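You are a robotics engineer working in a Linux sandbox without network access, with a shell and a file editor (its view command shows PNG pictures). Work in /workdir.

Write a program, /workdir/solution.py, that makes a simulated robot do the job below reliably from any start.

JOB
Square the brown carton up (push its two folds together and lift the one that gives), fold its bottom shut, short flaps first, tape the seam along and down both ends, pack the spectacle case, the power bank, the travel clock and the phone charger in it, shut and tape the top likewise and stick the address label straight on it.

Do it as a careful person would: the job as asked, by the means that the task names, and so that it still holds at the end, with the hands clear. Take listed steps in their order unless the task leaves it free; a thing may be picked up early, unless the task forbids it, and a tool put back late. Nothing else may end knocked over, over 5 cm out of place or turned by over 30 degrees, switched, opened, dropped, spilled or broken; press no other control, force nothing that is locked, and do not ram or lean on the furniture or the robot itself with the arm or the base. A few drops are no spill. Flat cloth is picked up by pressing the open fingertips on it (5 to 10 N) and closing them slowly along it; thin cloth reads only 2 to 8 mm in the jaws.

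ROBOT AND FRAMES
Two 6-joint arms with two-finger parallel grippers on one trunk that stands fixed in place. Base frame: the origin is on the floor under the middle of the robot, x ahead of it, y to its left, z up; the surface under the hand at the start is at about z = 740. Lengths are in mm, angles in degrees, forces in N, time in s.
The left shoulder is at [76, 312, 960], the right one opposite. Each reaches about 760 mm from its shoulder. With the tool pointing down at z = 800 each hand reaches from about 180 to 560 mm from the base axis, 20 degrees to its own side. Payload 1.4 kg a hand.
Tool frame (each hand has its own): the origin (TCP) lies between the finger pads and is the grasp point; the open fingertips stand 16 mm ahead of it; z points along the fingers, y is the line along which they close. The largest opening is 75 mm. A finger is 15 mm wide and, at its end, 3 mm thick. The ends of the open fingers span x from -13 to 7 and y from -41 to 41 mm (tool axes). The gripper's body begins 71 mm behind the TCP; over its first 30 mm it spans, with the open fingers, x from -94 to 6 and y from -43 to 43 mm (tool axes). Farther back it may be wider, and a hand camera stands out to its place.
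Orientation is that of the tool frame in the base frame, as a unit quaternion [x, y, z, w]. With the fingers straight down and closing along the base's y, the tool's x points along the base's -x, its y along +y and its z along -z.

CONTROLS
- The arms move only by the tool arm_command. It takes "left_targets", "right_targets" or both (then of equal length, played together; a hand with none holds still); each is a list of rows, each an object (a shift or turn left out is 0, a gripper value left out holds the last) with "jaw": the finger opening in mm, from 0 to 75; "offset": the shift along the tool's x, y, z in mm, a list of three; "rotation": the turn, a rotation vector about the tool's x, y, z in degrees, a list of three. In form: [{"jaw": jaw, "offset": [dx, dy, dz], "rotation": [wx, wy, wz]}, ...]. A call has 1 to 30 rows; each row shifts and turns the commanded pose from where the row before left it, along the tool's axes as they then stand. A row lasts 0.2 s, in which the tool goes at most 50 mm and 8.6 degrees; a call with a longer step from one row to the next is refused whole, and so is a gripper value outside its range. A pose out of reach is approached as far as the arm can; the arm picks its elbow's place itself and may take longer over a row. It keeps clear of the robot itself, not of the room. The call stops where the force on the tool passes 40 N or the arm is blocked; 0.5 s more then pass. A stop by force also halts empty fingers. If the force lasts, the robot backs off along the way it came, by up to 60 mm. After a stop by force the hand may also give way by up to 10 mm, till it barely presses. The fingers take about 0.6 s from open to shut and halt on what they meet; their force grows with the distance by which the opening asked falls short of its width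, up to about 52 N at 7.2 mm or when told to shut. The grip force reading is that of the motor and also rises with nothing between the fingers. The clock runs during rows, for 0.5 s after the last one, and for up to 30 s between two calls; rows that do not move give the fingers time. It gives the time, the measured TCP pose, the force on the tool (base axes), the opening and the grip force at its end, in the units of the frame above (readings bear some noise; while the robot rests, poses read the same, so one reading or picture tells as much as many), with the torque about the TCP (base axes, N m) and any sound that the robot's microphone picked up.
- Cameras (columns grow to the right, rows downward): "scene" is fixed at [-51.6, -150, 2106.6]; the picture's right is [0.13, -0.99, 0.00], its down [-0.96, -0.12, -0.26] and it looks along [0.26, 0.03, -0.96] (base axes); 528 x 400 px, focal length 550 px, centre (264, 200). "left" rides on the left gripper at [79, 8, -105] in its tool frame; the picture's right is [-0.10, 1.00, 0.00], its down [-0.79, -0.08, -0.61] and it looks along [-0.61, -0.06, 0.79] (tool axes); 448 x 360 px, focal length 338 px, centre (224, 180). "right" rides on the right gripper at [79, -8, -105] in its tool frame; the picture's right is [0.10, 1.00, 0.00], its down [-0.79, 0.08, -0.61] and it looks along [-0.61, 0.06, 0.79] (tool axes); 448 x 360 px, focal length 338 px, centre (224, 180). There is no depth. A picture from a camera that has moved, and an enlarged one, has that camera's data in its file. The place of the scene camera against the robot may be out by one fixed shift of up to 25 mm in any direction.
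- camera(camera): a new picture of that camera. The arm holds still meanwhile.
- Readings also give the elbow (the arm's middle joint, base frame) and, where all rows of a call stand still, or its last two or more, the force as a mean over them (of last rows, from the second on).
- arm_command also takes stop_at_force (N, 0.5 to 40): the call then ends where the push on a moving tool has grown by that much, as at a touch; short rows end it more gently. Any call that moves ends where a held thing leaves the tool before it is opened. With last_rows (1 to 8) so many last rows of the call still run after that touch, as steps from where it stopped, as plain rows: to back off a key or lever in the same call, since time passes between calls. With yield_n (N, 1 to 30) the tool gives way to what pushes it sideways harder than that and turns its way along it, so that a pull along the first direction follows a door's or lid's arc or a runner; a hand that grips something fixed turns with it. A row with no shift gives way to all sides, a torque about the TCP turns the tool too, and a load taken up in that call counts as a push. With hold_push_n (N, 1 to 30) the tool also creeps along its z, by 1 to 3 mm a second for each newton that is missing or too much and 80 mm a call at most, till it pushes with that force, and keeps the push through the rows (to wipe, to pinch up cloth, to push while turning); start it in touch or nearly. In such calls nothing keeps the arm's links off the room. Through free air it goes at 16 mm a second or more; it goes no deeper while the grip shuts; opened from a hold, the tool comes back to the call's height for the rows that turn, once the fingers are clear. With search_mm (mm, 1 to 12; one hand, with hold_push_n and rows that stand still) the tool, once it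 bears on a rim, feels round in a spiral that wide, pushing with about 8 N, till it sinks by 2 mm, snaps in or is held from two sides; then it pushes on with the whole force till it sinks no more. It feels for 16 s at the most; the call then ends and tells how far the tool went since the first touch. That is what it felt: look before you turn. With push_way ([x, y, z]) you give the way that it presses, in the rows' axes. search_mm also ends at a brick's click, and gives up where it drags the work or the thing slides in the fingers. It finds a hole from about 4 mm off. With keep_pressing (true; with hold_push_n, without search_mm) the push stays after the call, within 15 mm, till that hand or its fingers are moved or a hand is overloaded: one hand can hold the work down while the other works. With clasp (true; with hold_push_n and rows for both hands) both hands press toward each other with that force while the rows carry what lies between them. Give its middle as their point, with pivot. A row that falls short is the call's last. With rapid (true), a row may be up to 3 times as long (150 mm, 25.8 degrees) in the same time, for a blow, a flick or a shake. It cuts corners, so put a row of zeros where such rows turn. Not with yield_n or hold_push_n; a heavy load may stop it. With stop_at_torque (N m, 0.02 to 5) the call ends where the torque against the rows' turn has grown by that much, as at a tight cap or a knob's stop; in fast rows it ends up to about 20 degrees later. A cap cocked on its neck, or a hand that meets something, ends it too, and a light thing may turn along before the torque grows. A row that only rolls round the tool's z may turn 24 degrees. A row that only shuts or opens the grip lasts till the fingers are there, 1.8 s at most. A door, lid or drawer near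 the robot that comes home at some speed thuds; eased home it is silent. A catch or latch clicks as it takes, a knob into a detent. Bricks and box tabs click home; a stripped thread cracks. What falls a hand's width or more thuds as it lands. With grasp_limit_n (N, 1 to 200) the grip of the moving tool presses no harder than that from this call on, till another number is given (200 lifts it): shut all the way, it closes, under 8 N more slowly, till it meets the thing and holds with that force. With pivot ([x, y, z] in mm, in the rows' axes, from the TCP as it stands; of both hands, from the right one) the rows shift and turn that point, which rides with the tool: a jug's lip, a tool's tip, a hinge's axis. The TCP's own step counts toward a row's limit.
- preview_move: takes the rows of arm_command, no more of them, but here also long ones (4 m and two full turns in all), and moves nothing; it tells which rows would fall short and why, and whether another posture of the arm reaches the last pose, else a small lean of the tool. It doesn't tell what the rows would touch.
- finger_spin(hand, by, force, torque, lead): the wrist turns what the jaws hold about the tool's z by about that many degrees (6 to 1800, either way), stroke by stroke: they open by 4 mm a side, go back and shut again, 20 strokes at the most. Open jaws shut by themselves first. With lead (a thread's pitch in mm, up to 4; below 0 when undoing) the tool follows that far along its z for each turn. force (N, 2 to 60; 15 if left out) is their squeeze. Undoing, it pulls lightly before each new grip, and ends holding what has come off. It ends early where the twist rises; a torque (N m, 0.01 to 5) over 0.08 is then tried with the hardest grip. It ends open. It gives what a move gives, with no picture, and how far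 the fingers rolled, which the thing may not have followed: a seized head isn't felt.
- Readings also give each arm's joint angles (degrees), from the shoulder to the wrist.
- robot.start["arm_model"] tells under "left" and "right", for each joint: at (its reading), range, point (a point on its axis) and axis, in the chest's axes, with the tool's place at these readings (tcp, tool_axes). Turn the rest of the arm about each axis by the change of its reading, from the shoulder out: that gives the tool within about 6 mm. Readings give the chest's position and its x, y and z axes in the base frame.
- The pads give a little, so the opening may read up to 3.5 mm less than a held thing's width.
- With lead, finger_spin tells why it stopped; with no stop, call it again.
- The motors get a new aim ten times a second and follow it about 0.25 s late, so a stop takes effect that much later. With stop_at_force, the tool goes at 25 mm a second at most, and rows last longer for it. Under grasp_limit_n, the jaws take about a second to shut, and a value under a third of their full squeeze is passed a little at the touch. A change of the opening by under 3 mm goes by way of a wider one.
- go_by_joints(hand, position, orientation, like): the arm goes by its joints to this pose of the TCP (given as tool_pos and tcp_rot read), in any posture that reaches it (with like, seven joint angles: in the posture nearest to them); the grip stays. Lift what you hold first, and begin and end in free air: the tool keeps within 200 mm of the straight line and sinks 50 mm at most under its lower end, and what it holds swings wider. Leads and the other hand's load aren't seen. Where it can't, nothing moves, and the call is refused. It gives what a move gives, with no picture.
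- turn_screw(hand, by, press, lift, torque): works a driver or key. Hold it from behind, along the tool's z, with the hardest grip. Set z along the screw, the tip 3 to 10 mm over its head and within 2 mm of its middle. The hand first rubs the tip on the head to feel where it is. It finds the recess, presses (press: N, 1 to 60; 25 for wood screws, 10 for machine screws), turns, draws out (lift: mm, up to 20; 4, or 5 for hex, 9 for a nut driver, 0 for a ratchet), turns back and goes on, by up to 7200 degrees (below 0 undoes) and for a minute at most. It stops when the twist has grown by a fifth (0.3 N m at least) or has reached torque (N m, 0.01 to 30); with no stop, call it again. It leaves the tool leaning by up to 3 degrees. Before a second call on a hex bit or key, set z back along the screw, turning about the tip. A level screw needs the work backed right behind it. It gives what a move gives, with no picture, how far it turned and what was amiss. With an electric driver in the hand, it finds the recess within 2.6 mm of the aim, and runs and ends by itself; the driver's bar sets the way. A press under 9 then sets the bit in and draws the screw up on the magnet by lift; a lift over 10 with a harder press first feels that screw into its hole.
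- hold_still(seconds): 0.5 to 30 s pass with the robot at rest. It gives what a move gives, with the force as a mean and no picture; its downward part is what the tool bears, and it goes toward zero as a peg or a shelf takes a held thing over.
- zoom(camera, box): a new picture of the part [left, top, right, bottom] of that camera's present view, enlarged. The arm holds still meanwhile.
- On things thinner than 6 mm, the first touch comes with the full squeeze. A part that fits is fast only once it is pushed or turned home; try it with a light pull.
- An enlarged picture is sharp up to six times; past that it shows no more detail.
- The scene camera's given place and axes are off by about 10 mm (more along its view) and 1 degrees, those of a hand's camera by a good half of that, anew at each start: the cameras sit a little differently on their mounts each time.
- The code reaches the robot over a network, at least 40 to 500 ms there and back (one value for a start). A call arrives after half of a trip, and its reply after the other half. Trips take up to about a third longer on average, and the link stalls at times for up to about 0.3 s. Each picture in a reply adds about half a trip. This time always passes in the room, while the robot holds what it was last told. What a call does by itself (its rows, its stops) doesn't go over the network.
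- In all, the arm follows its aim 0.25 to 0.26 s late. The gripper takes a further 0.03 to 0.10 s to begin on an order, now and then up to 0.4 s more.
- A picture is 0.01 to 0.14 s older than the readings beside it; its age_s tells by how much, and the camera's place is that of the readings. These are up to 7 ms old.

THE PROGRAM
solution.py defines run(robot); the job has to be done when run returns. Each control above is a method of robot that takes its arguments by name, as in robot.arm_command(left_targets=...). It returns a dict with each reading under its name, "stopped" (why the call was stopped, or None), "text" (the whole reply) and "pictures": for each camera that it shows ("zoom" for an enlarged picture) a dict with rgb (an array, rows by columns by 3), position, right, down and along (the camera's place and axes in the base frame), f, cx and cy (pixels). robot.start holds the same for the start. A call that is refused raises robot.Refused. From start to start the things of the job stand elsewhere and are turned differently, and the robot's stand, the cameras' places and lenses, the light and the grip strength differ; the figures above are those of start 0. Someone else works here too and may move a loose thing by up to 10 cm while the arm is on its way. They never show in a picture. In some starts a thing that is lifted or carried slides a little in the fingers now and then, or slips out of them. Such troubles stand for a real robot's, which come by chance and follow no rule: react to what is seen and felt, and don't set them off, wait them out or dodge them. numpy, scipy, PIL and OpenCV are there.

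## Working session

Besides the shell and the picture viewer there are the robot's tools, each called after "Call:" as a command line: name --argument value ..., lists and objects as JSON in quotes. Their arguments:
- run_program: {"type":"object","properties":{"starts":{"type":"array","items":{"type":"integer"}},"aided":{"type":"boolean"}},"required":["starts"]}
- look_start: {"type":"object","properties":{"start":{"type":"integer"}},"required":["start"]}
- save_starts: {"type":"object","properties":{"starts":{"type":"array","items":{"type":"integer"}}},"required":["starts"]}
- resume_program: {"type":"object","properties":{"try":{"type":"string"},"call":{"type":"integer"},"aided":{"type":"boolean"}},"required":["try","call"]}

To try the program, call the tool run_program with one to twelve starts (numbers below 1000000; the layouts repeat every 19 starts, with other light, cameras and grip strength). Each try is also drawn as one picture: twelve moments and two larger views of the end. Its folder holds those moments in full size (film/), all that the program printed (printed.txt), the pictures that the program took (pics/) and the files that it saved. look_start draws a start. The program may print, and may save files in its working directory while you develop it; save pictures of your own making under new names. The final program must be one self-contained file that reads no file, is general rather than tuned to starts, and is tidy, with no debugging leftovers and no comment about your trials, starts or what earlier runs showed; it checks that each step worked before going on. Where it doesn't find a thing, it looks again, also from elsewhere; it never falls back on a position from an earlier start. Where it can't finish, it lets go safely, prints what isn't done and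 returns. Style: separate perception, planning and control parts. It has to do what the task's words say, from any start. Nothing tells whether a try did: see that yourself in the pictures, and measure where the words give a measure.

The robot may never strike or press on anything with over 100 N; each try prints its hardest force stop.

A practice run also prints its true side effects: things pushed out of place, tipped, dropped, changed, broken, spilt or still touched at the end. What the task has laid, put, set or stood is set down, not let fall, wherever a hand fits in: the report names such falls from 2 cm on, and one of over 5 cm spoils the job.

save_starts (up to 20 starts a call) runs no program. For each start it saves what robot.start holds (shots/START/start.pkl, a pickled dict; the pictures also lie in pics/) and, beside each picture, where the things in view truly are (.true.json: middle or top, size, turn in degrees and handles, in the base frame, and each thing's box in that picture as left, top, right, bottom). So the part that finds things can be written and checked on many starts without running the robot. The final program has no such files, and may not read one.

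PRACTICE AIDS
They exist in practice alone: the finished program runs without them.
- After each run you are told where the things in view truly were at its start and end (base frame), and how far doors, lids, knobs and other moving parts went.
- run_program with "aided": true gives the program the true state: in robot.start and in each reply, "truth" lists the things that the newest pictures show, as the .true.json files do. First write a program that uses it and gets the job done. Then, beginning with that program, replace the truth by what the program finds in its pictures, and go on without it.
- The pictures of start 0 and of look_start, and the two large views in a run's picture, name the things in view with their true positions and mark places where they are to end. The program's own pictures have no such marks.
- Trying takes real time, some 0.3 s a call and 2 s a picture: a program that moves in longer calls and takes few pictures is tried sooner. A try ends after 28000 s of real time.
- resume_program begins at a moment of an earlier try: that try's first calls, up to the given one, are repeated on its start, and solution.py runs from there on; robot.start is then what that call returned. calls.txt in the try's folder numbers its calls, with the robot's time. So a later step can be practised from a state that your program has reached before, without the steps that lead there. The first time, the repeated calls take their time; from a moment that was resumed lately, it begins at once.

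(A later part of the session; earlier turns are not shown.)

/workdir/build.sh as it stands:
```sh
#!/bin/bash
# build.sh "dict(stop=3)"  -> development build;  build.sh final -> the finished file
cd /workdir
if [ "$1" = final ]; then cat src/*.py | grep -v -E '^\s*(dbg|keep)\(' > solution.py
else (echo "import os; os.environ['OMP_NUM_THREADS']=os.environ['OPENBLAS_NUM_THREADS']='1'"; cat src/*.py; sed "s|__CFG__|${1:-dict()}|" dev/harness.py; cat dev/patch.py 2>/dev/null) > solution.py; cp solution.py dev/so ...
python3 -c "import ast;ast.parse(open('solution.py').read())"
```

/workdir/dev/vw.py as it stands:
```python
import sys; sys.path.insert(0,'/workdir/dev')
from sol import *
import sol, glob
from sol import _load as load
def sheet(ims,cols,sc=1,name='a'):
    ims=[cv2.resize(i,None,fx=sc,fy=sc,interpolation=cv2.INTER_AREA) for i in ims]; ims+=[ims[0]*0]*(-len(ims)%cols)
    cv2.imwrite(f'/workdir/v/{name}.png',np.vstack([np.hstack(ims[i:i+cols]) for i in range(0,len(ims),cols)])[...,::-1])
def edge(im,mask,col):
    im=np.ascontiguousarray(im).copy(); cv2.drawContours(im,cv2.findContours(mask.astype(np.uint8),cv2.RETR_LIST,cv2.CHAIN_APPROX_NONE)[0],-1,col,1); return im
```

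```bash
cd /workdir; cat src/65_handling.py; sed -n 262,272p src/70_job.py
```

```text
class Worker:
    """Joins perception, planning and the driver into the acts that the steps of the job are made of."""

    HOVER = 70.0
    BETWEEN_HANDS = list(product(range(240, 480, 30), range(10, 170, 30)))      # spots that both hands can reach

    def __init__(self, robot):
        self.rng = np.random.default_rng(0)
        self.driver = Driver(robot)
        self.hands = self.left, self.right = self.driver.hands
        self.planner = Planner(self.hands, self.rng)
        self.table = self.carton = self.leaflet = None
        self.items, self.gun, self.feeder = goods(), Gun(), Feeder()
        self.carton_views = []      # the pictures in which the carton was last found
        self.possible = []          # other states that the carton may be in if the present step fails
        self.lost = []              # things that have to be looked for
        self.failures = 0           # how often the present step has failed

    def note(self, thing):
        """Tells the planner where a thing or the carton now is."""
        if isinstance(thing, Carton):
            self.carton = thing
        self.planner.obstacles[thing.name] = thing.boxes()

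    def both(self, aims_for):
        return {hand: aims_for(hand.side) for hand in self.hands}

    def travel(self, goals, jaw=None, ignore=(), speed=FAST, rest=0):
        """Takes one hand or both through free air to postures or aims."""
        goals = {hand: hand.solve(goal.pose) if isinstance(goal, Aim) else goal for hand, goal in goals.items()}
        widest = max([hand.width for hand in goals] + [jaw or 0])
        for hand in goals:
            if not hand.in_step and self.planner.gap(hand, hand.joints) > 15:
                self.driver.get_in_step(hand)
            if jaw is not None and jaw < widest - 5 and self.planner.room_gap(hand, goals[hand], widest) < 15:
                self.driver.play({one: [replace(one.aim, jaw=jaw)] for one in goals}, rest=1)
                widest = jaw
        if len(goals) == 2 and self.planner.free_together(goals, widest):
            self.driver.swing({hand: [goal] for hand, goal in goals.items()}, jaw, speed, rest)
            return
        for hand in sorted(goals, key=lambda hand: -self.planner.arm_gap(hand, goals[hand])):
            self.driver.swing({hand: self.planner.route(hand, goals[hand], widest, ignore)}, jaw, speed, rest)

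    def stand_aside(self, *hands):
        self.travel({hand: aside(hand.side) for hand in hands})

    def look(self, sights):
        """Takes a picture with each hand named, given (points to see, eye point) for it."""
        border = np.clip(np.mean([eye[1] for _, eye in sights.values()]), -215, 215) if len(sights) == 2 else None
        self.travel({hand: self.planner.look_posture(hand, targets, vec(*eye), border)
                     for hand, (targets, eye) in sights.items()}, OPEN)
        return self.driver.views(sights)

    def sweep_table(self, scatter=0.0):
        views = []
        for x, *ys in ((290, 280, -150), (580, 230, -100), (580, 0, -330), (480, 120, -560), (290, 0, -550), (240, 130, -350)):
            views += self.look({hand: (vec(x, y, TABLE), vec(140 + 0.35 * x, 0.7 * y + 90 * hand.side, 1140)
                                       + scatter * self.rng.normal(size=3)) for hand, y in zip(self.hands, ys)})
        return views

    def spot(self, thing, views, near=None, doubt=30):
        """Looks for a thing in some views and notes it if it is there."""
        others = [other for other in (self.feeder, *self.items) if other is not thing and other.pose is not None]
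        behind = [self.leaflet.corners()] * ('red' not in thing.colours)
        if 'white' in thing.colours:
            behind += [box.corners() for other in others for box in other.boxes()]
        pose, quality = find_thing(thing, views, behind, lambda spot: self.table.may_hold(spot) and (
            near is None or norm(spot - thing.solids()[0].mean(axis=0)[:2]) < near), doubt)
        dbg('spot', thing.name, round(quality, 2), vs_truth(thing, pose))
        keep('spot', (thing, views[:2], behind, pose))
        if quality < 0.45:
            return False
        thing.pose = pose
        self.note(thing)
        return True

    def seek(self, things):
        """Looks over the whole table for things, again from elsewhere for those that it misses."""
        for scatter in (0, 40, 70):
            views = self.sweep_table(scatter)
            things = [thing for thing in things if not self.spot(thing, views)]
            if not things:
                return
        raise Setback('not found: ' + ', '.join(thing.name for thing in things))

    def inspect(self, hand, thing):
        """Has a close look at a thing, and looks round for it if it is no longer there."""
        middle = np.vstack(thing.solids()).mean(axis=0)
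        towards = unit(vec(60, 300 * hand.side, middle[2]) - middle)
        for height, scatter in ((290, 0), (400, 0), (380, 70), (380, 70)):
            targets = np.vstack(thing.solids())[::5] + scatter * self.rng.normal(size=3) * (1, 1, 0)
            if self.spot(thing, self.look({hand: (targets, middle + 80 * towards + height * UP)}), near=200):
                return
        self.seek([thing])

    def see_carton(self, expected, loose=(), hands=None, others=()):
        """Finds the carton about as it is expected, or in one of some other states. Looks from further places
        if it matches badly."""
        self.note(expected)
        self.planner.obstacles['carton'] += [box for other in others for box in other.boxes()]
        frame, self.carton_views = on_table(expected.x, expected.y, expected.yaw), []
        corners = np.vstack([box.corners() for box in self.planner.obstacles['carton']])
        for scatter in (0, 50, 70):
            sights = {hand: (corners[hand.side * (corners[:, 1] - expected.y) > -150],
                             place(frame, (-150, 260 * hand.side, 380 + 0.45 * np.ptp(corners[:, 2])))
                             + scatter * self.rng.normal(size=3))
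                      for hand in hands or self.hands if not hand.load}
            self.carton_views += self.look(sights)
            found, quality = max((find_carton(state, self.carton_views, loose, 60 + scatter) for state in (expected, *others)),
                                 key=lambda match: match[1])
            dbg('carton', '%.2f' % quality, carton_vs_truth(found))
            keep('carton', (expected, self.carton_views, loose, found))
            if quality > 0.55:
                self.note(found)
                self.possible = []
                return
        raise Setback('the carton is not as it should be')

    def displaced(self, hand, thing, grip, doubt=30):
        """How far, and by what angle, a look from where the hand is finds a grip on a thing to have moved."""
        before = thing.pose
        if not self.spot(thing, self.driver.views([hand], swung=doubt > 1), 130, doubt):
            return vec(np.inf, np.inf)
        turned = heading(inv(before) @ thing.pose)
        thing.pose = thing.pose @ rz(wrap(turned, thing.symmetry) - turned)
        return vec(*apart(before @ grip, thing.pose @ grip))

    def hover(self, hand, thing, grip, sure):
        """Brings the open hand over its grip on a thing; tells whether the thing is still there."""
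        self.travel({hand: Aim(thing.pose @ grip).moved(self.HOVER * UP)}, OPEN)
        return sure or (self.displaced(hand, thing, grip) < (15, 12)).all()

    def grasp(self, hand, thing, grip, sure):
        """From over the grip, goes down and shuts the fingers on a thing; tells whether they have it as planned."""
        aim = Aim(thing.pose @ grip, thing.jaw, at=(0, 0, 0))
        self.driver.move({hand: aim.moved(38 * UP)}, BRISK)
        self.driver.settle(hand, tolerance=2)
        self.driver.move({hand: aim})
        if hand.error()[2] < 9:
            self.driver.settle(hand, tolerance=2)
            dbg('grasp', hand.error())
            if ((sure or (self.displaced(hand, thing, grip, doubt=1) < (14, 20)).all())
                    and abs(self.driver.grip(hand, 0) + 1.5 - thing.width) < 4.5):
                return True
        self.let_go(hand, thing.jaw)
        return False

    def let_go(self, hand, jaw):
        hand.load = Load()
        self.driver.move({hand: hand.here()})
        self.driver.grip(hand, jaw)
        self.driver.move({hand: hand.aim.moved(self.HOVER * UP)}, BRISK)

    def lift(self, hand, thing, grip):
        self.planner.obstacles.pop(thing.name, None)
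        hand.load = thing.load(grip)
        self.driver.move({hand: hand.aim.moved(self.HOVER * UP)}, BRISK)

    def set_down(self, hand, thing, grip, pose):
        """Carries a held thing to a pose on the table and lets go of it there."""
        aim = Aim(pose @ grip, at=(0, 0, 0))
        self.travel({hand: aim.moved(self.HOVER * UP)}, speed=1.5 * BRISK)
        self.driver.move({hand: aim.moved(18 * UP)}, BRISK)
        if norm(hand.error()) > 16:     # it has turned in the fingers and touches early; a lighter grip lets it turn back
            self.driver.grip(hand, thing.width - 2)
        self.driver.move({hand: aim.moved(-6 * UP)}, 1.5 * CREEP)
        dbg('set down', hand.error(), hand.width)
        self.let_go(hand, thing.jaw)
        thing.pose = pose
        self.note(thing)

    def crowding(self, thing, pose, zones=(), room=35):
        """A cost for laying a thing at a pose: over the table's edge, in a zone to keep free or close to others."""
        corners = np.vstack([box.corners()[::2] for box in thing.boxes(pose)])
        points = (corners[:, None] + corners).reshape(-1, 3) / 2 + 10 * UP
        others = [box for other in (self.feeder, self.gun, self.carton, *self.items) if other is not thing
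                  for box in self.planner.obstacles.get(other.name, ())] + [self.leaflet]
        return (shortfall(self.table.room(corners), 8) + shortfall(min(box.distance(points).min() for box in others), room)
                + sum(shortfall(zone.distance(points).min(), 12) for zone in zones))

    def best_side(self, hand, item, pose, grip):
        """Of the grips that are alike by an item's symmetry, the easiest with the item at a pose, and its cost."""
        grips = [rz(angle) @ grip for angle in range(0, 360, item.symmetry)]
        costs = [self.planner.strain({hand: [Aim(pose @ one, item.jaw).moved(up * UP) for up in (0, self.HOVER)]},
                                     (item.name,), ('table',), alone=True)
                 if abs(hand.solve(pose @ one)[5]) < 140 else np.inf for one in grips]
        return grips[np.argmin(costs)], min(costs)

    def plan_shift(self, hand, item, starts, penalty):
        """The grip and the pose for moving an item to about one of some places (x, y, yaw)."""
        plans = []
        for quarters, (x, y, yaw) in product(range(0, 4, item.symmetry // 90), starts):
            def paths(x, y, yaw, tilt, roll):
                grip = item_grip(item, quarters, tilt, roll)
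                return {hand: [Aim(pose @ grip, item.jaw).moved(up * UP) for up in (0, self.HOVER)
                               for pose in (item.pose, on_table(x, y, yaw - 90 * quarters))]}

            if abs(hand.solve(item.pose @ item_grip(item, quarters))[5]) < 120 - 30 * (item.symmetry == 90):
                settings = dict(x=(x, 30), y=(y, 30), yaw=(yaw, 40), tilt=(0, 18), roll=(0, 6))
                chosen, cost = self.planner.best(
                    paths, settings, lambda x, y, yaw, **_: penalty(on_table(x, y, yaw)),
                    ignore=(item.name,), touching=('table',), alone=True)
                plans.append((item_grip(item, quarters, chosen['tilt'], chosen['roll']),
                              on_table(chosen['x'], chosen['y'], chosen['yaw'] - 90 * quarters), cost))
        dbg('shift plan', item.name, np.array([plan[2] for plan in plans]))
        grip, pose, cost = min(plans, key=lambda plan: plan[2])
        if cost > 60 * (1 + self.failures):
            raise Setback(f'the {item.name} is out of the {hand.name} arm\'s reach')
        return grip, pose

    def carry(self, hand, item, spots, penalty):
        """Takes an item to near that one of some spots at which a penalty is least."""
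        self.stand_aside(self.planner.other(hand))
        starts = sorted([(*spot, yaw) for spot in spots for yaw in (0, -45, -90, 45)],
                        key=lambda start: penalty(on_table(*start)))[:2]
        self.set_down(hand, item, *self.pick_up(hand, item, lambda: self.plan_shift(hand, item, starts, penalty)))

    def move_item(self, item, spots, penalty):
        """The left hand moves an item. The right one brings it first if it lies too far over on its side."""
        from_left, from_right = (norm(item.pose[:2, 3] - (60, 300 * hand.side)) for hand in self.hands)
        if from_left > max(from_right, 595):
            self.carry(self.right, item, self.BETWEEN_HANDS,
                       lambda pose: self.crowding(item, pose, room=25) + (norm(pose[:2, 3] - (340, 70)) / 60) ** 2)
        self.carry(self.left, item, spots, penalty)

    def pick_up(self, hand, thing, plan):
        """Lifts a thing by the grip that `plan` gives first; plans anew if the thing is found to have moved."""
        sure = False    # that the thing has not moved, and only looked so from close by, in the hand's shadow
        for _ in range(4):
            grip, *further = plan()
            before = thing.pose
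            if self.hover(hand, thing, grip, sure) and self.grasp(hand, thing, grip, sure):
                self.lift(hand, thing, grip)
                return (grip, *further)
            self.inspect(hand, thing)
            sure = not sure and apart(before, thing.pose)[0] < 9
        raise Setback(f'the {thing.name} could not be gripped')

    def withdraw(self):
        """Takes the force off both hands and draws them away from what they are close to."""
        self.driver.move({hand: hand.here() for hand in self.hands}, BRISK)
        for hand in 3 * self.hands:
            if self.planner.gap(hand, hand.joints) < 18:
                self.driver.move({hand: hand.here().moved(self.planner.way_out(hand))})

    def recover(self):
        """Frees the hands, lays back what they hold and finds out anew how things stand."""
        for hand in self.hands:
            if hand.load.thing and self.driver.grip(hand, 0) < 8:
                thing, held = hand.load.thing, hand.pose @ inv(hand.load.grip)
                hand.load, thing.pose = Load(), on_table(*held[:2, 3], heading(held))
                self.lost.append(thing)
        self.withdraw()
        for hand in self.hands:
            if hand.load.thing:
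                self.stand_aside(self.planner.other(hand))
                self.set_down(hand, hand.load.thing, hand.load.grip, hand.load.thing.pose)
        if self.carton:
            self.see_carton(self.carton, loose=(8,), others=self.possible)
        while self.lost:
            self.inspect(self.hands[bool(self.lost[0].pose[1, 3] < 0)], self.lost[0])
            self.lost.pop(0)

    def attempt(self, step, tries=4):
        """Does a step. After a setback it puts things in order and tries again."""
        for self.failures in range(tries):
            try:
                if self.failures:
                    self.recover()
                return step()
            except (Setback, self.driver.robot.Refused) as setback:
                dbg('SETBACK', setback, '|', *[f'{f.name}:{f.lineno}' for f in traceback.extract_tb(setback.__traceback__)[1:5]], echo=True)
                reason = str(setback)
        raise Setback(reason)


            self.shift_gun(lambda: self.gun_home, {})
        raise Setback('the tape gun does not stay in its place')

    def fold(self, folding):
        """Folds two opposite flaps in, far and long enough for their creases to take a set."""
        self.set_straight(2)
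        chosen, cost = self.planner.best(lambda **settings: self.both(folding(self.carton, **settings).outline),
                                         folding.SETTINGS, lambda **settings: folding(self.carton, **settings).penalty(),
                                         ignore=('carton',))
        dbg('fold', chosen, cost)
        way = folding(self.carton, **chosen)
```

```bash
cd /workdir; ./build.sh; nproc; (time STOP=7 python3 dev/dryrun.py 3) 2>&1 | tail -20
```

```text
2
== 3 flat 485,-263/1 st 415 cpu 48 
    3:gun shift {tilt=-14.1 roll=-12.5 last_roll=-4.0 x=-83.7 y=-39.6 turned=2.9} 23.7 r4J6=115 r4s30: things=7 pen0.7
    4:squaring 0 {x=2.3 left_tilt=38.6 left_late_tilt=51.6 left_lean=-7.6 right_tilt=29.7 right_lean=-22.7} 7.8 
    6:fold {x=-36.6 left_lean=-10.9 right_lean=-10.9 left_tilt=7.9 right_tilt=8.0} 9.0  pen5.3

real	0m48.566s
user	0m48.439s
sys	0m0.115s
```

Call:
run_program --starts '[2,3,4,5,6,7]' --aided true

```text
start 2: the program ran to its end; ended at 1624 s after 710 calls; force stops 0; side effects: lost carton back top is still touched; lost gun is still touched; picture: runs/100_start2/film.png
truly, at the start (base frame, mm): brown carton middle [340.0, -145.0, 742.0], turned -90.0 degrees; spectacle case middle [317.0, 196.0, 757.0], turned -174.0 degrees; brown carton inside top [295.0, -145.0, 818.0], turned -90.0 degrees; power bank middle [221.0, 102.0, 751.0], turned -84.0 degrees; travel clock middle [412.0, 9.0, 753.0], turned -96.0 degrees; phone charger middle [345.0, 87.0, 754.0], turned 76.0 degrees; address label middle [510.0, 120.0, 815.0], turned -90.0 degrees; brown carton left bottom flap middle [255.0, -110.0, 748.0], turned to 0.0 degrees (shut 90.0, open 0.0); brown carton left wall middle [340.0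, -110.0, 748.0], turned to 2.0 degrees (shut 90.0, open 0.0); brown carton front bottom flap middle [251.0, -145.0, 742.0], turned to 0.0 degrees (shut 90.0, open 0.0); label feeder middle [536.0, 120.0, 777.0], turned -90.0 degrees; brown carton back bottom flap middle [251.0, -295.0, 751.0], turned to 0.0 degrees (shut 90.0, open 0.0); brown carton left top flap middle [425.0, -110.0, 748.0], turned to 0.0 degrees (shut 90.0, open 0.0); brown carton back wall middle [340.0, -295.0, 751.0], turned to 178.0 degrees (shut 90.0, open 0.0); brown carton front top flap middle [429.0, -145.0, 742.0], turned to 0.0 degrees (shut 90.0, open 0.0); brown carton right bottom flap middle [255.0, -330.0, 744.0], turned to -0.0 degrees (shut 90.0, open 0.0)
truly, at the end (base frame, mm): brown carton middle [478.0, -119.0, 792.0], turned -88.0 degrees; address label middle [475.0, 52.0, 828.0], turned 9.0 degrees; brown carton back top flap middle [362.0, -122.0, 843.0], turned to 90.3 degrees (shut 90.0, open 0.0); brown carton back wall middle [324.0, -124.0, 792.0], turned to 89.7 degrees (shut 90.0, open 0.0); red tape gun middle [388.0, 121.0, 898.0], turned -91.0 degrees; brown carton left top flap middle [398.0, -47.0, 836.0], turned to 94.2 degrees (shut 90.0, open 0.0); brown carton front top flap middle [440.0, -120.0, 843.0], turned to 90.3 degrees (shut 90.0, open 0.0); brown carton right top flap middle [404.0, -195.0, 839.0], turned to 90.1 degrees (shut 90.0, open 0.0); brown carton left wall middle [397.0, -9.0, 792.0], turned to 90.3 degrees (shut 90.0, open 0.0); brown carton right wall middle [405.0, -233.0, 792.0], turned to 90.3 degrees (shut 90.0, open 0.0); label feeder middle [536.0, 120.0, 777.0], turned -90.0 degrees; carton leaflet middle [569.0, -210.0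, 883.0], turned -90.0 degrees
truly, parts that move: brown carton left bottom flap turns from 90 (shut) to 0 (open) degrees: 0 at the start, 0 to 156.6 on the way, 89.7 at the end; brown carton left wall turns from 90 (shut) to 0 (open) degrees: 2 at the start, 2 to 135 on the way, 90.3 at the end; brown carton front bottom flap turns from 90 (shut) to 0 (open) degrees: 0 at the start, 0 to 90.7 on the way, 90 at the end; brown carton back bottom flap turns from 90 (shut) to 0 (open) degrees: 0 at the start, 0 to 90.6 on the way, 90 at the end; brown carton left top flap turns from 90 (shut) to 0 (open) degrees: 0 at the start, 0 to 156.7 on the way, 94.2 at the end; brown carton back wall turns from 90 (shut) to 0 (open) degrees: 178 at the start, 45 to 178 on the way, 89.7 at the end; brown carton front top flap turns from 90 (shut) to 0 (open) degrees: 0 at the start, -1 to 90.5 on the way, 90.3 at the end; brown carton right bottom flap turns from 90 (shut) to 0 (open) degrees: -0 at the start, -0 to 154.9 on the way, 89.7 at the end
1@49 2@74 3@111 4@129 5@164 6@177 7@209 8@227 9@290 10@300 11@311 12@359 13@403 14@443 15@486 16@504 17@525 <566 an arm fell short of its way> <639 an arm fell short of its way> <710 the roller left its way> FAIL 17 taping the top 710 Setback('the roller left its way')
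real 1762 cpu 198

start 3: the program ran to its end; ended at 407 s after 239 calls; force stops 0; side effects: lost carton is still touched; lost carton right is still touched; picture: runs/100_start3/film.png
truly, at the start (base frame, mm): brown carton middle [485.0, -263.0, 742.0], turned -89.0 degrees; spectacle case middle [427.0, 91.0, 757.0], turned -119.0 degrees; brown carton inside top [440.0, -264.0, 818.0], turned -89.0 degrees; power bank middle [577.0, 191.0, 751.0], turned 172.0 degrees; travel clock middle [466.0, -63.0, 753.0], turned 156.0 degrees; phone charger middle [557.0, 1.0, 754.0], turned -57.0 degrees; address label middle [683.0, 41.0, 815.0], turned -95.0 degrees; brown carton left bottom flap middle [399.0, -229.0, 748.0], turned to 0.0 degrees (shut 90.0, open 0.0); brown carton front bottom flap middle [396.0, -265.0, 742.0], turned to 0.0 degrees (shut 90.0, open 0.0); brown carton left wall middle [484.0, -228.0, 748.0], turned to 2.0 degrees (shut 90.0, open 0.0); brown carton back bottom flap middle [398.0, -415.0, 751.0], turned to 0.0 degrees (shut 90.0, open 0.0); brown carton left top flap middle [569.0, -227.0, 748.0], turned to 0.0 degrees (shut 90.0, open 0.0); brown carton back wall middle [487.0, -413.0, 751.0], turned to 178.0 degrees (shut 90.0, open 0.0); brown carton front top flap middle [574.0, -262.0, 742.0], turned to 0.0 degrees (shut 90.0, open 0.0); brown carton back top flap middle [576.0, -412.0, 751.0], turned to 0.0 degrees (shut 90.0, open 0.0); carton leaflet middle [705.0, -270.0, 883.0], turned -92.0 degrees
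truly, at the end (base frame, mm): brown carton middle [491.0, -212.0, 769.0], turned -89.0 degrees; spectacle case middle [359.0, 190.0, 757.0], turned -180.0 degrees; brown carton inside top [446.0, -194.0, 843.0], turned -89.0 degrees; power bank middle [577.0, 191.0, 751.0], turned 172.0 degrees; travel clock middle [445.0, 275.0, 753.0], turned 89.0 degrees; address label middle [683.0, 41.0, 815.0], turned -95.0 degrees; brown carton left wall middle [491.0, -177.0, 766.0], turned to 2.0 degrees (shut 90.0, open 0.0); brown carton right wall middle [494.0, -391.0, 816.0], turned to 2.0 degrees (shut 90.0, open 0.0); brown carton left bottom flap middle [406.0, -178.0, 766.0], turned to 0.2 degrees (shut 90.0, open 0.0); brown carton right bottom flap middle [409.0, -392.0, 816.0], turned to -0.1 degrees (shut 90.0, open 0.0); brown carton back wall middle [493.0, -356.0, 814.0], turned to 178.0 degrees (shut 90.0, open 0.0); brown carton left top flap middle [576.0, -176.0, 767.0], turned to 0.2 degrees (shut 90.0, open 0.0); brown carton front bottom flap middle [402.0, -214.0, 768.0], turned to 0.0 degrees (shut 90.0, open 0.0); brown carton back bottom flap middle [404.0, -357.0, 813.0], turned to 0.5 degrees (shut 90.0, open 0.0); brown carton front top flap middle [580.0, -211.0, 769.0], turned to 0.0 degrees (shut 90.0, open 0.0); brown carton back top flap middle [582.0, -354.0, 814.0], turned to 0.5 degrees (shut 90.0, open 0.0)
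truly, parts that move: brown carton left bottom flap turns from 90 (shut) to 0 (open) degrees: 0 at the start, 0 to 0.2 on the way, 0.2 at the end; brown carton front bottom flap turns from 90 (shut) to 0 (open) degrees: 0 at the start, 0 to 0 on the way, 0 at the end; brown carton left wall turns from 90 (shut) to 0 (open) degrees: 2 at the start, 2 to 2 on the way, 2 at the end; brown carton back bottom flap turns from 90 (shut) to 0 (open) degrees: 0 at the start, 0 to 0.5 on the way, 0.5 at the end; brown carton left top flap turns from 90 (shut) to 0 (open) degrees: 0 at the start, 0 to 0.2 on the way, 0.2 at the end; brown carton back wall turns from 90 (shut) to 0 (open) degrees: 178 at the start, 178 to 178 on the way, 178 at the end; brown carton front top flap turns from 90 (shut) to 0 (open) degrees: 0 at the start, -0.1 to 0 on the way, 0 at the end; brown carton back top flap turns from 90 (shut) to 0 (open) degrees: 0 at the start, 0 to 0.5 on the way, 0.5 at the end
1@50 2@75 3@147 4@163 <185 the fingers slid off the fold> <213 the fingers slid off the fold> <239 the fingers slid off the fold> FAIL 4 squaring the carton up 239 Setback('the fingers slid off the fold')
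real 291 cpu 56

start 4: the program ran to its end; ended at 1639 s after 742 calls; force stops 0; side effects: none; picture: runs/100_start4/film.png
truly, at the start (base frame, mm): brown carton middle [370.0, -259.0, 742.0], turned -101.0 degrees; spectacle case middle [428.0, 152.0, 757.0], turned -109.0 degrees; brown carton inside top [326.0, -250.0, 818.0], turned -101.0 degrees; power bank middle [299.0, -6.0, 751.0], turned 149.0 degrees; travel clock middle [418.0, -35.0, 753.0], turned 119.0 degrees; phone charger middle [609.0, 191.0, 754.0], turned -96.0 degrees; address label middle [589.0, 67.0, 815.0], turned -86.0 degrees; brown carton left bottom flap middle [293.0, -208.0, 748.0], turned to 0.0 degrees (shut 90.0, open 0.0); brown carton left wall middle [376.0, -225.0, 748.0], turned to 2.0 degrees (shut 90.0, open 0.0); brown carton front bottom flap middle [282.0, -242.0, 742.0], turned to 0.0 degrees (shut 90.0, open 0.0); brown carton left top flap middle [460.0, -241.0, 748.0], turned to 0.0 degrees (shut 90.0, open 0.0); brown carton front top flap middle [457.0, -276.0, 742.0], turned to 0.0 degrees (shut 90.0, open 0.0); brown carton back bottom flap middle [253.0, -389.0, 751.0], turned to 0.0 degrees (shut 90.0, open 0.0); brown carton back wall middle [340.0, -406.0, 751.0], turned to 178.0 degrees (shut 90.0, open 0.0); carton leaflet middle [598.0, -236.0, 883.0], turned -87.0 degrees; brown carton back top flap middle [427.0, -423.0, 751.0], turned to 0.0 degrees (shut 90.0, open 0.0)
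truly, at the end (base frame, mm): brown carton middle [496.0, -119.0, 792.0], turned -88.0 degrees; address label middle [387.0, -111.0, 845.0], turned -178.0 degrees; brown carton right top flap middle [422.0, -195.0, 839.0], turned to 90.0 degrees (shut 90.0, open 0.0); brown carton right wall middle [423.0, -233.0, 792.0], turned to 90.0 degrees (shut 90.0, open 0.0); brown carton back top flap middle [381.0, -122.0, 843.0], turned to 90.3 degrees (shut 90.0, open 0.0); brown carton back wall middle [343.0, -123.0, 792.0], turned to 90.0 degrees (shut 90.0, open 0.0); brown carton front top flap middle [458.0, -120.0, 843.0], turned to 90.2 degrees (shut 90.0, open 0.0); red tape gun middle [468.0, -581.0, 769.0], turned -7.0 degrees; carton leaflet middle [607.0, -236.0, 883.0], turned -89.0 degrees; brown carton left top flap middle [417.0, -47.0, 839.0], turned to 90.0 degrees (shut 90.0, open 0.0)
truly, parts that move: brown carton left bottom flap turns from 90 (shut) to 0 (open) degrees: 0 at the start, 0 to 154.9 on the way, 89.7 at the end; brown carton left wall turns from 90 (shut) to 0 (open) degrees: 2 at the start, 2 to 135 on the way, 89.9 at the end; brown carton front bottom flap turns from 90 (shut) to 0 (open) degrees: 0 at the start, -0.1 to 90.7 on the way, 90 at the end; brown carton left top flap turns from 90 (shut) to 0 (open) degrees: 0 at the start, 0 to 138.6 on the way, 90 at the end; brown carton front top flap turns from 90 (shut) to 0 (open) degrees: 0 at the start, -3.2 to 90.3 on the way, 90.2 at the end; brown carton back bottom flap turns from 90 (shut) to 0 (open) degrees: 0 at the start, 0 to 90.4 on the way, 90 at the end; brown carton back wall turns from 90 (shut) to 0 (open) degrees: 178 at the start, 45 to 178 on the way,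 90 at the end; brown carton back top flap turns from 90 (shut) to 0 (open) degrees: 0 at the start, -0.1 to 90.3 on the way, 90.3 at the end
1@53 2@78 3@114 4@129 5@166 6@179 7@209 <226 a flap did not go down> 8@269 9@334 10@344 11@356 12@404 13@447 14@491 15@538 16@557 <579 a flap did not go down> 17@614 18@671 19@687 20@708 21@735 22@740 23@742 real 1501 cpu 198

start 5: the program ran to its end; ended at 1480 s after 699 calls; force stops 0; side effects: none; picture: runs/100_start5/film.png
truly, at the start (base frame, mm): spectacle case middle [461.0, 238.0, 757.0], turned -118.0 degrees; brown carton inside top [375.0, -224.0, 818.0], turned -105.0 degrees; power bank middle [452.0, 32.0, 751.0], turned -114.0 degrees; travel clock middle [332.0, 158.0, 753.0], turned 22.0 degrees; phone charger middle [466.0, 133.0, 754.0], turned -9.0 degrees; address label middle [606.0, 150.0, 815.0], turned -81.0 degrees; brown carton left bottom flap middle [345.0, -180.0, 748.0], turned to 0.0 degrees (shut 90.0, open 0.0); brown carton front bottom flap middle [332.0, -212.0, 742.0], turned to 0.0 degrees (shut 90.0, open 0.0); brown carton left wall middle [427.0, -202.0, 748.0], turned to 2.0 degrees (shut 90.0, open 0.0); brown carton back bottom flap middle [292.0, -357.0, 751.0], turned to 0.0 degrees (shut 90.0, open 0.0); brown carton back wall middle [378.0, -381.0, 751.0], turned to 178.0 degrees (shut 90.0, open 0.0); brown carton right bottom flap middle [286.0, -392.0, 744.0], turned to -0.0 degrees (shut 90.0, open 0.0); brown carton left top flap middle [509.0, -225.0, 748.0], turned to 0.0 degrees (shut 90.0, open 0.0); brown carton front top flap middle [503.0, -260.0, 742.0], turned to 0.0 degrees (shut 90.0, open 0.0); brown carton right wall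 middle [368.0, -415.0, 744.0], turned to 2.0 degrees (shut 90.0, open 0.0); brown carton back top flap middle [463.0, -404.0, 751.0], turned to 0.0 degrees (shut 90.0, open 0.0)
truly, at the end (base frame, mm): brown carton middle [493.0, -116.0, 792.0], turned -89.0 degrees; address label middle [391.0, -107.0, 845.0], turned -178.0 degrees; brown carton right top flap middle [417.0, -193.0, 837.0], turned to 92.7 degrees (shut 90.0, open 0.0); brown carton right wall middle [419.0, -231.0, 792.0], turned to 88.6 degrees (shut 90.0, open 0.0); brown carton back top flap middle [378.0, -122.0, 843.0], turned to 90.3 degrees (shut 90.0, open 0.0); brown carton back wall middle [339.0, -123.0, 792.0], turned to 91.4 degrees (shut 90.0, open 0.0); brown carton front top flap middle [455.0, -116.0, 843.0], turned to 90.2 degrees (shut 90.0, open 0.0); brown carton left top flap middle [415.0, -45.0, 839.0], turned to 90.0 degrees (shut 90.0, open 0.0); carton leaflet middle [658.0, -278.0, 883.0], turned -90.0 degrees; red tape gun middle [545.0, -598.0, 769.0], turned 1.0 degrees
truly, parts that move: brown carton left bottom flap turns from 90 (shut) to 0 (open) degrees: 0 at the start, 0 to 156.9 on the way, 89.7 at the end; brown carton front bottom flap turns from 90 (shut) to 0 (open) degrees: 0 at the start, 0 to 90.6 on the way, 90 at the end; brown carton left wall turns from 90 (shut) to 0 (open) degrees: 2 at the start, 2 to 135 on the way, 88.6 at the end; brown carton back bottom flap turns from 90 (shut) to 0 (open) degrees: 0 at the start, 0 to 90.5 on the way, 90 at the end; brown carton back wall turns from 90 (shut) to 0 (open) degrees: 178 at the start, 45 to 178 on the way, 91.4 at the end; brown carton right bottom flap turns from 90 (shut) to 0 (open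) degrees: -0 at the start, -0 to 157.2 on the way, 89.7 at the end; brown carton left top flap turns from 90 (shut) to 0 (open) degrees: 0 at the start, 0 to 138.5 on the way, 90 at the end; brown carton front top flap turns from 90 (shut) to 0 (open) degrees: 0 at the start, -3.2 to 90.4 on the way, 90.2 at the end
1@50 2@76 3@97 4@117 5@154 6@167 7@198 8@217 9@281 10@292 11@304 12@347 13@391 14@443 15@498 16@516 <537 a flap did not go down> 17@568 18@635 19@649 20@668 21@692 22@697 23@699 real 1250 cpu 120

start 6: the program ran to its end; ended at 1358 s after 661 calls; force stops 0; side effects: none; picture: runs/100_start6/film.png
truly, at the start (base frame, mm): spectacle case middle [343.0, 205.0, 757.0], turned -122.0 degrees; brown carton inside top [395.0, -145.0, 818.0], turned -90.0 degrees; power bank middle [301.0, 35.0, 751.0], turned -4.0 degrees; travel clock middle [444.0, 99.0, 753.0], turned -10.0 degrees; phone charger middle [460.0, 14.0, 754.0], turned -93.0 degrees; address label middle [610.0, 120.0, 815.0], turned -90.0 degrees; brown carton back bottom flap middle [351.0, -295.0, 751.0], turned to 0.0 degrees (shut 90.0, open 0.0); brown carton front bottom flap middle [351.0, -145.0, 742.0], turned to 0.0 degrees (shut 90.0, open 0.0); brown carton left bottom flap middle [355.0, -110.0, 748.0], turned to 0.0 degrees (shut 90.0, open 0.0); brown carton back wall middle [440.0, -295.0, 751.0], turned to 178.0 degrees (shut 90.0, open 0.0); brown carton left wall middle [440.0, -110.0, 748.0], turned to 2.0 degrees (shut 90.0, open 0.0); brown carton back top flap middle [529.0, -295.0, 751.0], turned to 0.0 degrees (shut 90.0, open 0.0); brown carton front top flap middle [529.0, -145.0, 742.0], turned to 0.0 degrees (shut 90.0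, open 0.0); brown carton left top flap middle [525.0, -110.0, 748.0], turned to 0.0 degrees (shut 90.0, open 0.0); carton leaflet middle [669.0, -210.0, 883.0], turned -90.0 degrees; red tape gun middle [478.0, -543.0, 769.0], turned 5.0 degrees
truly, at the end (base frame, mm): brown carton middle [493.0, -120.0, 792.0], turned -88.0 degrees; address label middle [386.0, -111.0, 845.0], turned -177.0 degrees; brown carton right top flap middle [419.0, -197.0, 839.0], turned to 90.0 degrees (shut 90.0, open 0.0); brown carton right wall middle [421.0, -235.0, 792.0], turned to 90.0 degrees (shut 90.0, open 0.0); brown carton back top flap middle [378.0, -124.0, 843.0], turned to 90.3 degrees (shut 90.0, open 0.0); brown carton back wall middle [340.0, -126.0, 792.0], turned to 90.0 degrees (shut 90.0, open 0.0); brown carton front top flap middle [455.0, -122.0, 843.0], turned to 90.2 degrees (shut 90.0, open 0.0); red tape gun middle [481.0, -541.0, 769.0], turned 8.0 degrees; brown carton left top flap middle [414.0, -49.0, 839.0], turned to 90.0 degrees (shut 90.0, open 0.0)
truly, parts that move: brown carton back bottom flap turns from 90 (shut) to 0 (open) degrees: 0 at the start, 0 to 90.6 on the way, 90 at the end; brown carton front bottom flap turns from 90 (shut) to 0 (open) degrees: 0 at the start, -0.1 to 90.6 on the way, 90 at the end; brown carton left bottom flap turns from 90 (shut) to 0 (open) degrees: 0 at the start, 0 to 156.2 on the way, 89.7 at the end; brown carton back wall turns from 90 (shut) to 0 (open) degrees: 178 at the start, 45 to 178 on the way, 90 at the end; brown carton left wall turns from 90 (shut) to 0 (open) degrees: 2 at the start, 2 to 135 on the way, 90 at the end; brown carton back top flap turns from 90 (shut) to 0 (open)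 degrees: 0 at the start, 0 to 90.3 on the way, 90.3 at the end; brown carton front top flap turns from 90 (shut) to 0 (open) degrees: 0 at the start, -1 to 90.3 on the way, 90.2 at the end; brown carton left top flap turns from 90 (shut) to 0 (open) degrees: 0 at the start, 0 to 138.6 on the way, 90 at the end
1@51 2@77 3@129 4@144 5@181 6@192 7@228 8@247 9@308 10@319 11@331 12@371 13@416 14@462 15@502 16@520 17@541 18@595 19@610 20@629 21@654 22@659 23@661 real 1189 cpu 161

start 7: the program ran to its end; ended at 1554 s after 700 calls; force stops 0; side effects: none; picture: runs/100_start7/film.png
truly, at the start (base frame, mm): spectacle case middle [423.0, 201.0, 757.0], turned 80.0 degrees; brown carton inside top [295.0, -195.0, 818.0], turned -90.0 degrees; power bank middle [218.0, 106.0, 751.0], turned 9.0 degrees; travel clock middle [421.0, -15.0, 753.0], turned -11.0 degrees; phone charger middle [285.0, 221.0, 754.0], turned 159.0 degrees; address label middle [510.0, 70.0, 815.0], turned -90.0 degrees; brown carton left wall middle [340.0, -160.0, 748.0], turned to 2.0 degrees (shut 90.0, open 0.0); brown carton front bottom flap middle [251.0, -195.0, 742.0], turned to 0.0 degrees (shut 90.0, open 0.0); brown carton left bottom flap middle [255.0, -160.0, 748.0], turned to 0.0 degrees (shut 90.0, open 0.0); brown carton back wall middle [340.0, -345.0, 751.0], turned to 178.0 degrees (shut 90.0, open 0.0); brown carton back bottom flap middle [251.0, -345.0, 751.0], turned to 0.0 degrees (shut 90.0, open 0.0); brown carton left top flap middle [425.0, -160.0, 748.0], turned to 0.0 degrees (shut 90.0, open 0.0); brown carton front top flap middle [429.0, -195.0, 742.0], turned to 0.0 degrees (shut 90.0, open 0.0); carton leaflet middle [568.0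, -260.0, 883.0], turned -90.0 degrees; brown carton back top flap middle [429.0, -345.0, 751.0], turned to 0.0 degrees (shut 90.0, open 0.0); red tape gun middle [378.0, -593.0, 769.0], turned 5.0 degrees
truly, at the end (base frame, mm): brown carton middle [474.0, -119.0, 792.0], turned -88.0 degrees; address label middle [369.0, -111.0, 845.0], turned -178.0 degrees; brown carton right top flap middle [400.0, -195.0, 837.0], turned to 92.8 degrees (shut 90.0, open 0.0); brown carton right wall middle [401.0, -233.0, 792.0], turned to 90.3 degrees (shut 90.0, open 0.0); brown carton back top flap middle [359.0, -122.0, 843.0], turned to 90.3 degrees (shut 90.0, open 0.0); brown carton back wall middle [321.0, -123.0, 792.0], turned to 89.7 degrees (shut 90.0, open 0.0); red tape gun middle [378.0, -591.0, 769.0], turned 8.0 degrees; brown carton front top flap middle [436.0, -120.0, 843.0], turned to 90.3 degrees (shut 90.0, open 0.0); carton leaflet middle [568.0, -260.0, 883.0], turned -90.0 degrees; brown carton left top flap middle [395.0, -47.0, 839.0], turned to 90.0 degrees (shut 90.0, open 0.0)
truly, parts that move: brown carton left wall turns from 90 (shut) to 0 (open) degrees: 2 at the start, 2 to 135.1 on the way, 90.3 at the end; brown carton front bottom flap turns from 90 (shut) to 0 (open) degrees: 0 at the start, -0.1 to 90.6 on the way, 90 at the end; brown carton left bottom flap turns from 90 (shut) to 0 (open) degrees: 0 at the start, 0 to 157.2 on the way, 89.7 at the end; brown carton back wall turns from 90 (shut) to 0 (open) degrees: 178 at the start, 45 to 178 on the way, 89.7 at the end; brown carton back bottom flap turns from 90 (shut) to 0 (open) degrees: 0 at the start, 0 to 90.6 on the way, 90 at the end; brown carton left top flap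 turns from 90 (shut) to 0 (open) degrees: 0 at the start, 0 to 138.5 on the way, 90 at the end; brown carton front top flap turns from 90 (shut) to 0 (open) degrees: 0 at the start, -1.5 to 90.5 on the way, 90.3 at the end; brown carton back top flap turns from 90 (shut) to 0 (open) degrees: 0 at the start, -0.2 to 90.5 on the way, 90.3 at the end
1@51 2@77 3@94 4@110 5@147 6@160 7@190 8@208 9@273 10@285 11@297 12@342 <343 the power bank is out of the left arm's reach> 13@389 14@475 15@522 16@551 17@571 <616 the right arm finds no free way [from: ] [to: ]> 18@637 19@652 20@670 21@693 22@698 23@700 real 1463 cpu 245
```

```bash
cd /workdir; cat dev/g; dev/g 100 2 "" 170 | awk '$2>=443 || $1>=443' | tail -n 110 | head -75
```

```text
#!/bin/bash
# g RUN START [pattern] [width]: short log
grep -E "${3:-!!|^# }" /workdir/runs/$1_start$2/log.txt | sed -E 's/ (bw|rw|lbf|rbf):[0-9]+\??//g; s/\[ +/[/g; s/  +/ /g; s/np.float64//g' | grep -vE '!! heard: [a-z, ]*$|STEP|DONE|Traceback' | cut -c1-${4:-170}
# 468 spot phone charger 0.8 325,70/45 err 1.8,3.8/0.8
# 478 placed [0.2 0.3 3.1] carton 471,-122,792 y-89 t90? harger 377,-127,785 y1 t1
# 481 out carton 471,-122,792 y-89 t90? harger 376,-127,784 y1 t0
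# 485 carton 0.73 395,-126/1.7 c90.6 f[0 0 0 0] err [0.4 -0.7 1.9] | bbf:90? carton 471,-122,792 y-89 t90 fbf:90? lw:90
# 485 seen 0.66
# 486 fold {x=-24.0 left_lean=-1.7 right_lean=-1.2 left_tilt=8.5 right_tilt=6.6} 7.6 pen7.0
# 488 (-25, 0) -24.7 [-0.5 0.5 -0.1] [-2.7 2.3 -1.1] bbf:90? carton 471,-122,792 y-89 t90 fbf:90? lw:90
# 489 (0, 0) 0.4 [-1.6 0.6 -1.5] [-2.4 1.5 -0.6] bbf:90? carton 471,-122,792 y-89 t90 fbf:90? lw:90
# 490 (14, 2.5) 13.2 [0.3 3.6 -3.2] [-1.9 1.5 -0.1] bbf:90? carton 471,-122,792 y-89 t90 fbf:90? ltf:11 lw:90 rtf:12
# 491 (32, 4) 30.8 [-0.1 4.1 -2.7] [-2.1 1.4 0.3] bbf:90? carton 471,-122,792 y-89 t90 fbf:90? ltf:30 lw:90 rtf:29
# 492 (52, 4.3) 51.4 [-0.5 3.2 -3. ] [-2.1 2.4 -0. ] bbf:90? carton 471,-122,792 y-89 t90 fbf:90? ltf:51 lw:90 rtf:49
# 493 (75, 4.3) 74.4 [-1.1 3.2 -3.5] [-1.9 3.1 -1.3] bbf:90? carton 471,-122,792 y-89 t90 fbf:90? ltf:76 lw:90 rtf:73
# 494 (100, 4) 98.2 [-2.3 4.2 -3.4] [-2.5 4. -2. ] bbf:90 carton 471,-122,792 y-89 t90 fbf:90? ltf:103 lw:90 rtf:99
# 495 (120, 4) 118.6 [-2.3 5.7 -4.5] [-3. 1.3 -3.2] bbf:90 carton 471,-122,792 y-89 t90 fbf:90? ltf:126 lw:90 rtf:122
# 496 (138, 4) 135.6 [-2.2 8.2 -3.8] [-3.9 0.5 -0.8] bbf:90 carton 471,-122,792 y-89 t90 fbf:90? ltf:146 lw:90 rtf:138
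# 497 (154, 4) 142.0 [-2.1 5.4 0.1] [-4.3 12.5 7.3] bbf:90 carton 471,-122,792 y-89 t90 fbf:90? ltf:157 lw:90 rtf:138
# 499 left [1, -1] bbf:90? carton 471,-122,792 y-89 t90 fbf:90? ltf:95 lw:90 rtf:84
# 503 carton 0.82 395,-126/1.6 c89.3 f[0 -3 88 88] err [0.4 -2.6 1.9] | bbf:90? carton 471,-122,792 y-89 t90 fbf:90? ltf:95 lw:90 rtf:84
# 504 fold {y=8.3 left_tilt=42.0 left_lean=-18.0 first_tilt=37.0 last_tilt=42.0 first_lean=11.2 last_lean=12.0} 13.2 r2s30:leaflet=5 pen0.0
# 508 (-18, 0) -17.2 [0.6 0.1 -1.4] [-2.6 1.4 -2.9] bbf:90 carton 471,-122,792 y-89 t90 fbf:90 ltf:95 lw:90 rtf:84
# 509 (0, 0) -0.3 [0.1 -0.3 -0.4] [0.6 0.1 -1.6] bbf:90 carton 471,-122,792 y-89 t90 fbf:90 ltf:95 lw:90 rtf:84
# 510 (12, 4) 11.8 [0.6 1.7 -1.1] [1.5 1.5 -2.4] bbf:90 btf:10 carton 471,-122,792 y-89 t90 fbf:90 ftf:11 ltf:95 lw:90 rtf:84
# 511 (26, 7) 22.0 [-2.9 1.5 -0.8] [4.9 1.8 -0.7] bbf:90 btf:20 carton 471,-122,792 y-89 t90 fbf:90 ftf:21 ltf:95 lw:90 rtf:84
# 512 (36, 8) 27.3 [-3.4 1.6 -0.3] [11.9 1.8 3.1] bbf:90 btf:30 carton 471,-122,792 y-89 t90 fbf:90 ftf:23 ltf:95 lw:90 rtf:84
# 513 (36, 9.3) 36.8 [0.5 2.1 -3. ] [6.8 1.9 1.3] bbf:90 btf:41 carton 471,-122,792 y-89 t90 fbf:90 ftf:33 ltf:95 lw:90 rtf:86
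# 514 (50, 7.3) 51.0 [-3.4 3.5 -4.3] [-0.9 1.4 -3.8] bbf:90 btf:50 carton 471,-122,792 y-89 t90 fbf:90 ftf:55 ltf:95 lw:90 rtf:88
# 515 (68, 6.6) 66.9 [-4.2 3.1 -4.4] [1.9 1.1 -1.3] bbf:90 btf:72 carton 471,-122,792 y-89 t90 fbf:90 ftf:69 ltf:95 lw:90 rtf:88
# 516 (84, 7) 82.7 [-7. 1.9 -4.3] [2.6 -0.3 -1.5] bbf:90 btf:90 carton 471,-122,792 y-89 t90 fbf:90 ftf:84 ltf:95 lw:90 rtf:90
# 517 (91, 10) 85.5 [-6.3 1.1 2.7] [2.8 0.3 -1. ] bbf:90 btf:90 carton 471,-122,792 y-89 t90 fbf:90 ftf:90 ltf:95 lw:90 rtf:90
# 519 left [1, -1] bbf:90 btf:53 carton 471,-122,792 y-89 t90 fbf:90? ftf:53 ltf:95 lw:90 rtf:88
# 524 carton 0.94 395,-126/1.7 c90.0 f[54 52 88 88] err [0.7 -1.9 1.9] | bbf:90? btf:53 carton 471,-122,792 y-89 t90 fbf:90? ftf:53 ltf:95 lw:90 rtf:88
# 525 hold {tilt=42.0} 0.0 
# 527 hold [-0.8 -1.3 0.4] bbf:90 btf:53 carton 471,-122,792 y-89 t90 fbf:90 ftf:53 ltf:95 lw:90 rtf:88
# 528 hold [-3.4 3. -4.7] bbf:90 btf:71 carton 471,-122,792 y-88 t90 fbf:90 ftf:74 ltf:95 lw:90 rtf:89
# 529 hold [-3.6 3.1 -4.2] bbf:90 btf:90 carton 471,-122,792 y-88 t90 fbf:90 ftf:90 ltf:95 lw:90 rtf:90
# 530 lead l 96/16 [0 6 4 5 5 0]
# 530 hold [-4.4 2.2 2.2] bbf:90 btf:90 carton 471,-122,792 y-88 t90 fbf:90 ftf:90 ltf:95 lw:90 rtf:92
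# 533 carton 0.91 395,-125/1.6 c90.0 f[90 90 90 90] err [0.4 -1. 1.9] | bbf:90 btf:90 carton 471,-122,792 y-88 t90 fbf:90 ftf:90 ltf:95 lw:90 rtf:93
# 533 taping {tilt=5.9 last_lean=80.0 x=-52.0 y=6.0 yaw=-68.6 pitch=-22.6 roll=22.3} 3.4 r3*J5=172 Garms3=11
# 537 spot tape gun 0.9 388,-600/24 err 0.9,-0.4/-1.2
# 543 grasp [-0.4 -1.3 0.2]
# 544 spot tape gun 1.0 388,-601/24 err 1.2,-1.0/-1.2
# 551 roll [-2.2 -124. -3.1] [-2.2 1.3 -1.1] rr bbf:90 btf:91 carton 471,-122,792 y-89 t90 fbf:90 ftf:90 ltf:95 lw:90 rtf:93?
# 552 roll [-5.6 -101.6 14.1] [-5.7 2.7 -3.9] bbf:90 btf:91 carton 471,-122,792 y-89 t90 fbf:90 ftf:90 ltf:95 lw:90 rtf:93?
# 556 roll [1. 28.6 14.8] [0.9 3.7 2.8] rrr bbf:90 btf:91 carton 471,-122,792 y-89 t90 fbf:90 ftf:90 ltf:95 lw:90 rtf:93?
# 559 roll [-4.7 87.5 10. ] [-4.6 -4. -2. ] rrr bbf:90? btf:91 carton 471,-122,792 y-89 t90 fbf:90? ftf:90 ltf:95 lw:90 rtf:93
# 560 roll [-3.3 129.9 -16.2] [-3.4 3.4 -0.2] bbf:90 btf:90 carton 471,-122,792 y-89 t90 fbf:90? ftf:90 ltf:95 lw:90 rtf:93?
# 563 roll [-6.9 130.7 -38.3] [-7.1 5.1 -0.3] r bbf:90 btf:90 carton 471,-122,792 y-89 t90 fbf:90? ftf:90 ltf:95 lw:90 rtf:92
# 564 end [-5.9 5. 3.8] ['rip']
565 arm r[381,194,866] w22 bbf:90 btf:90 carton 471,-122,792 y-89 t90 fbf:90? ftf:90 ltf:95 lw:90 rtf:92 !! right hand out of reach, approached as far as the arm can: row
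566 arm r[381,194,866] w22 bbf:90 btf:90 carton 471,-122,792 y-89 t90 fbf:90? ftf:90 ltf:95 lw:90 rtf:92 !! right hand out of reach, approached as far as the arm can: row
# 566 SETBACK an arm fell short of its way | <lambda>:2500 tape:2308 lay_strip:2335 move:1664
570 arm r[376,191,880] w22 bbf:90 btf:90 carton 470,-140,792 y-89 t90 fbf:90? ftf:90 ltf:94 lw:90 rtf:91 !! right hand out of reach, approached as far as the arm can: row
571 arm r[396,176,914] w22 bbf:90 btf:90 carton 470,-140,792 y-89 t90 fbf:90? ftf:90 ltf:94 lw:90 rtf:91 !! right hand out of reach, approached as far as the arm can: row
# 581 set down [-0.7 -2.2 6.1] 21.6
# 589 carton 0.93 394,-142/1.0 c89.9 f[90 90 90 90] err [0.7 -1.2 1.9] | bbf:90 btf:90 carton 470,-140,792 y-89 t90 fbf:90? ftf:90 ltf:94 lw:90 rtf:91
# 593 carton 0.82 394,-143/1.0 c90.4 f[54 83 88 88] err [0.7 -0.8 1.9] | bbf:90? btf:90 carton 470,-140,792 y-89 t90 fbf:90? ftf:90 ltf:94 lw:90 rtf:91
# 593 tumble {middle=-10.2 skew=-4.3 short_by=-0.1 x=-0.0 z=5.5 turning_x=-0.1 yaw=-0.0} 0.8 pen0.1
# 595 span 233.9 [-4.3 4.6 -9.3] [-2.4 1.6 -6.3] bbf:90 btf:90 carton 468,-138,812 y-89 t89 fbf:90? ftf:90 ltf:94 lw:90 rtf:91
# 596 turned 233.6 [-5.1 2.9 -7.1] [-2.3 0.3 -9.1] bbf:90 btf:90 carton 477,-118,798 y-88 t89 fbf:90? ftf:90 ltf:94 lw:90 rtf:91
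# 597 down 233.7 [-4. 2.6 -0.9] [-0.8 -0.2 0.4] bbf:90 btf:90 carton 479,-119,792 y-88 t90 fbf:90? ftf:90 ltf:94 lw:90 rtf:90
# 603 carton 0.84 402,-122/2.4 c90.0 f[54 83 88 88] err [-0.2 -0.2 1.9] | bbf:90? btf:90 carton 479,-119,792 y-88 t90 fbf:90? ftf:90 ltf:94 lw:90 rtf:90
# 603 hold {tilt=42.0} 0.0 
# 605 hold [0.1 -0. -0.3] bbf:90 btf:90 carton 479,-119,792 y-88 t90 fbf:90 ftf:90 ltf:94 lw:90 rtf:90
# 606 hold [-10.2 12.2 -17.6] bbf:90 btf:90 carton 479,-119,792 y-88 t90 fbf:90 ftf:90 ltf:94 lw:90 rtf:90
# 607 hold [-5.6 11.6 -4.9] bbf:90 btf:90 carton 477,-118,792 y-87 t90 fbf:90 ftf:90 ltf:94 lw:90 rtf:90
# 608 hold [-4. 10.8 1.4] bbf:90 btf:90 carton 477,-118,792 y-87 t90 fbf:90 ftf:90 ltf:94 lw:90 rtf:90
# 611 carton 0.90 400,-123/3.3 c90.0 f[90 90 90 90] err [-0.1 -0.3 1.9] | bbf:90 btf:90 carton 477,-118,792 y-87 t90 fbf:90 ftf:90 ltf:94 lw:90 rtf:90
# 611 taping {tilt=7.1 last_lean=79.4 x=-61.3 y=4.8 yaw=-76.5 pitch=-21.7 roll=37.6} 5.4 r4*J5=172 Garms3=11
# 615 spot tape gun 0.8 389,-603/24 err 0.3,-0.2/-0.8
# 617 grasp [-0.3 0.2 0.2]
# 618 spot tape gun 1.0 390,-603/24 err 0.6,0.2/-0.8
# 625 roll [0.6 -124.8 -3.6] [0.6 0.7 -1.6] rr bbf:90 btf:90 carton 477,-118,792 y-87 t90 fbf:90 ftf:90 ltf:94 lw:90 rtf:90?
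# 626 roll [-2.8 -102.7 15.4] [-2.9 1.5 -2.6] bbf:90 btf:90 carton 477,-118,792 y-87 t90 fbf:90 ftf:90 ltf:94 lw:90 rtf:90?
# 629 roll [4.3 26.4 13.9] [4.2 1.7 1.9] rrr bbf:90 btf:90 carton 477,-118,792 y-87 t90 fbf:90 ftf:90 ltf:94 lw:90 rtf:90?
```

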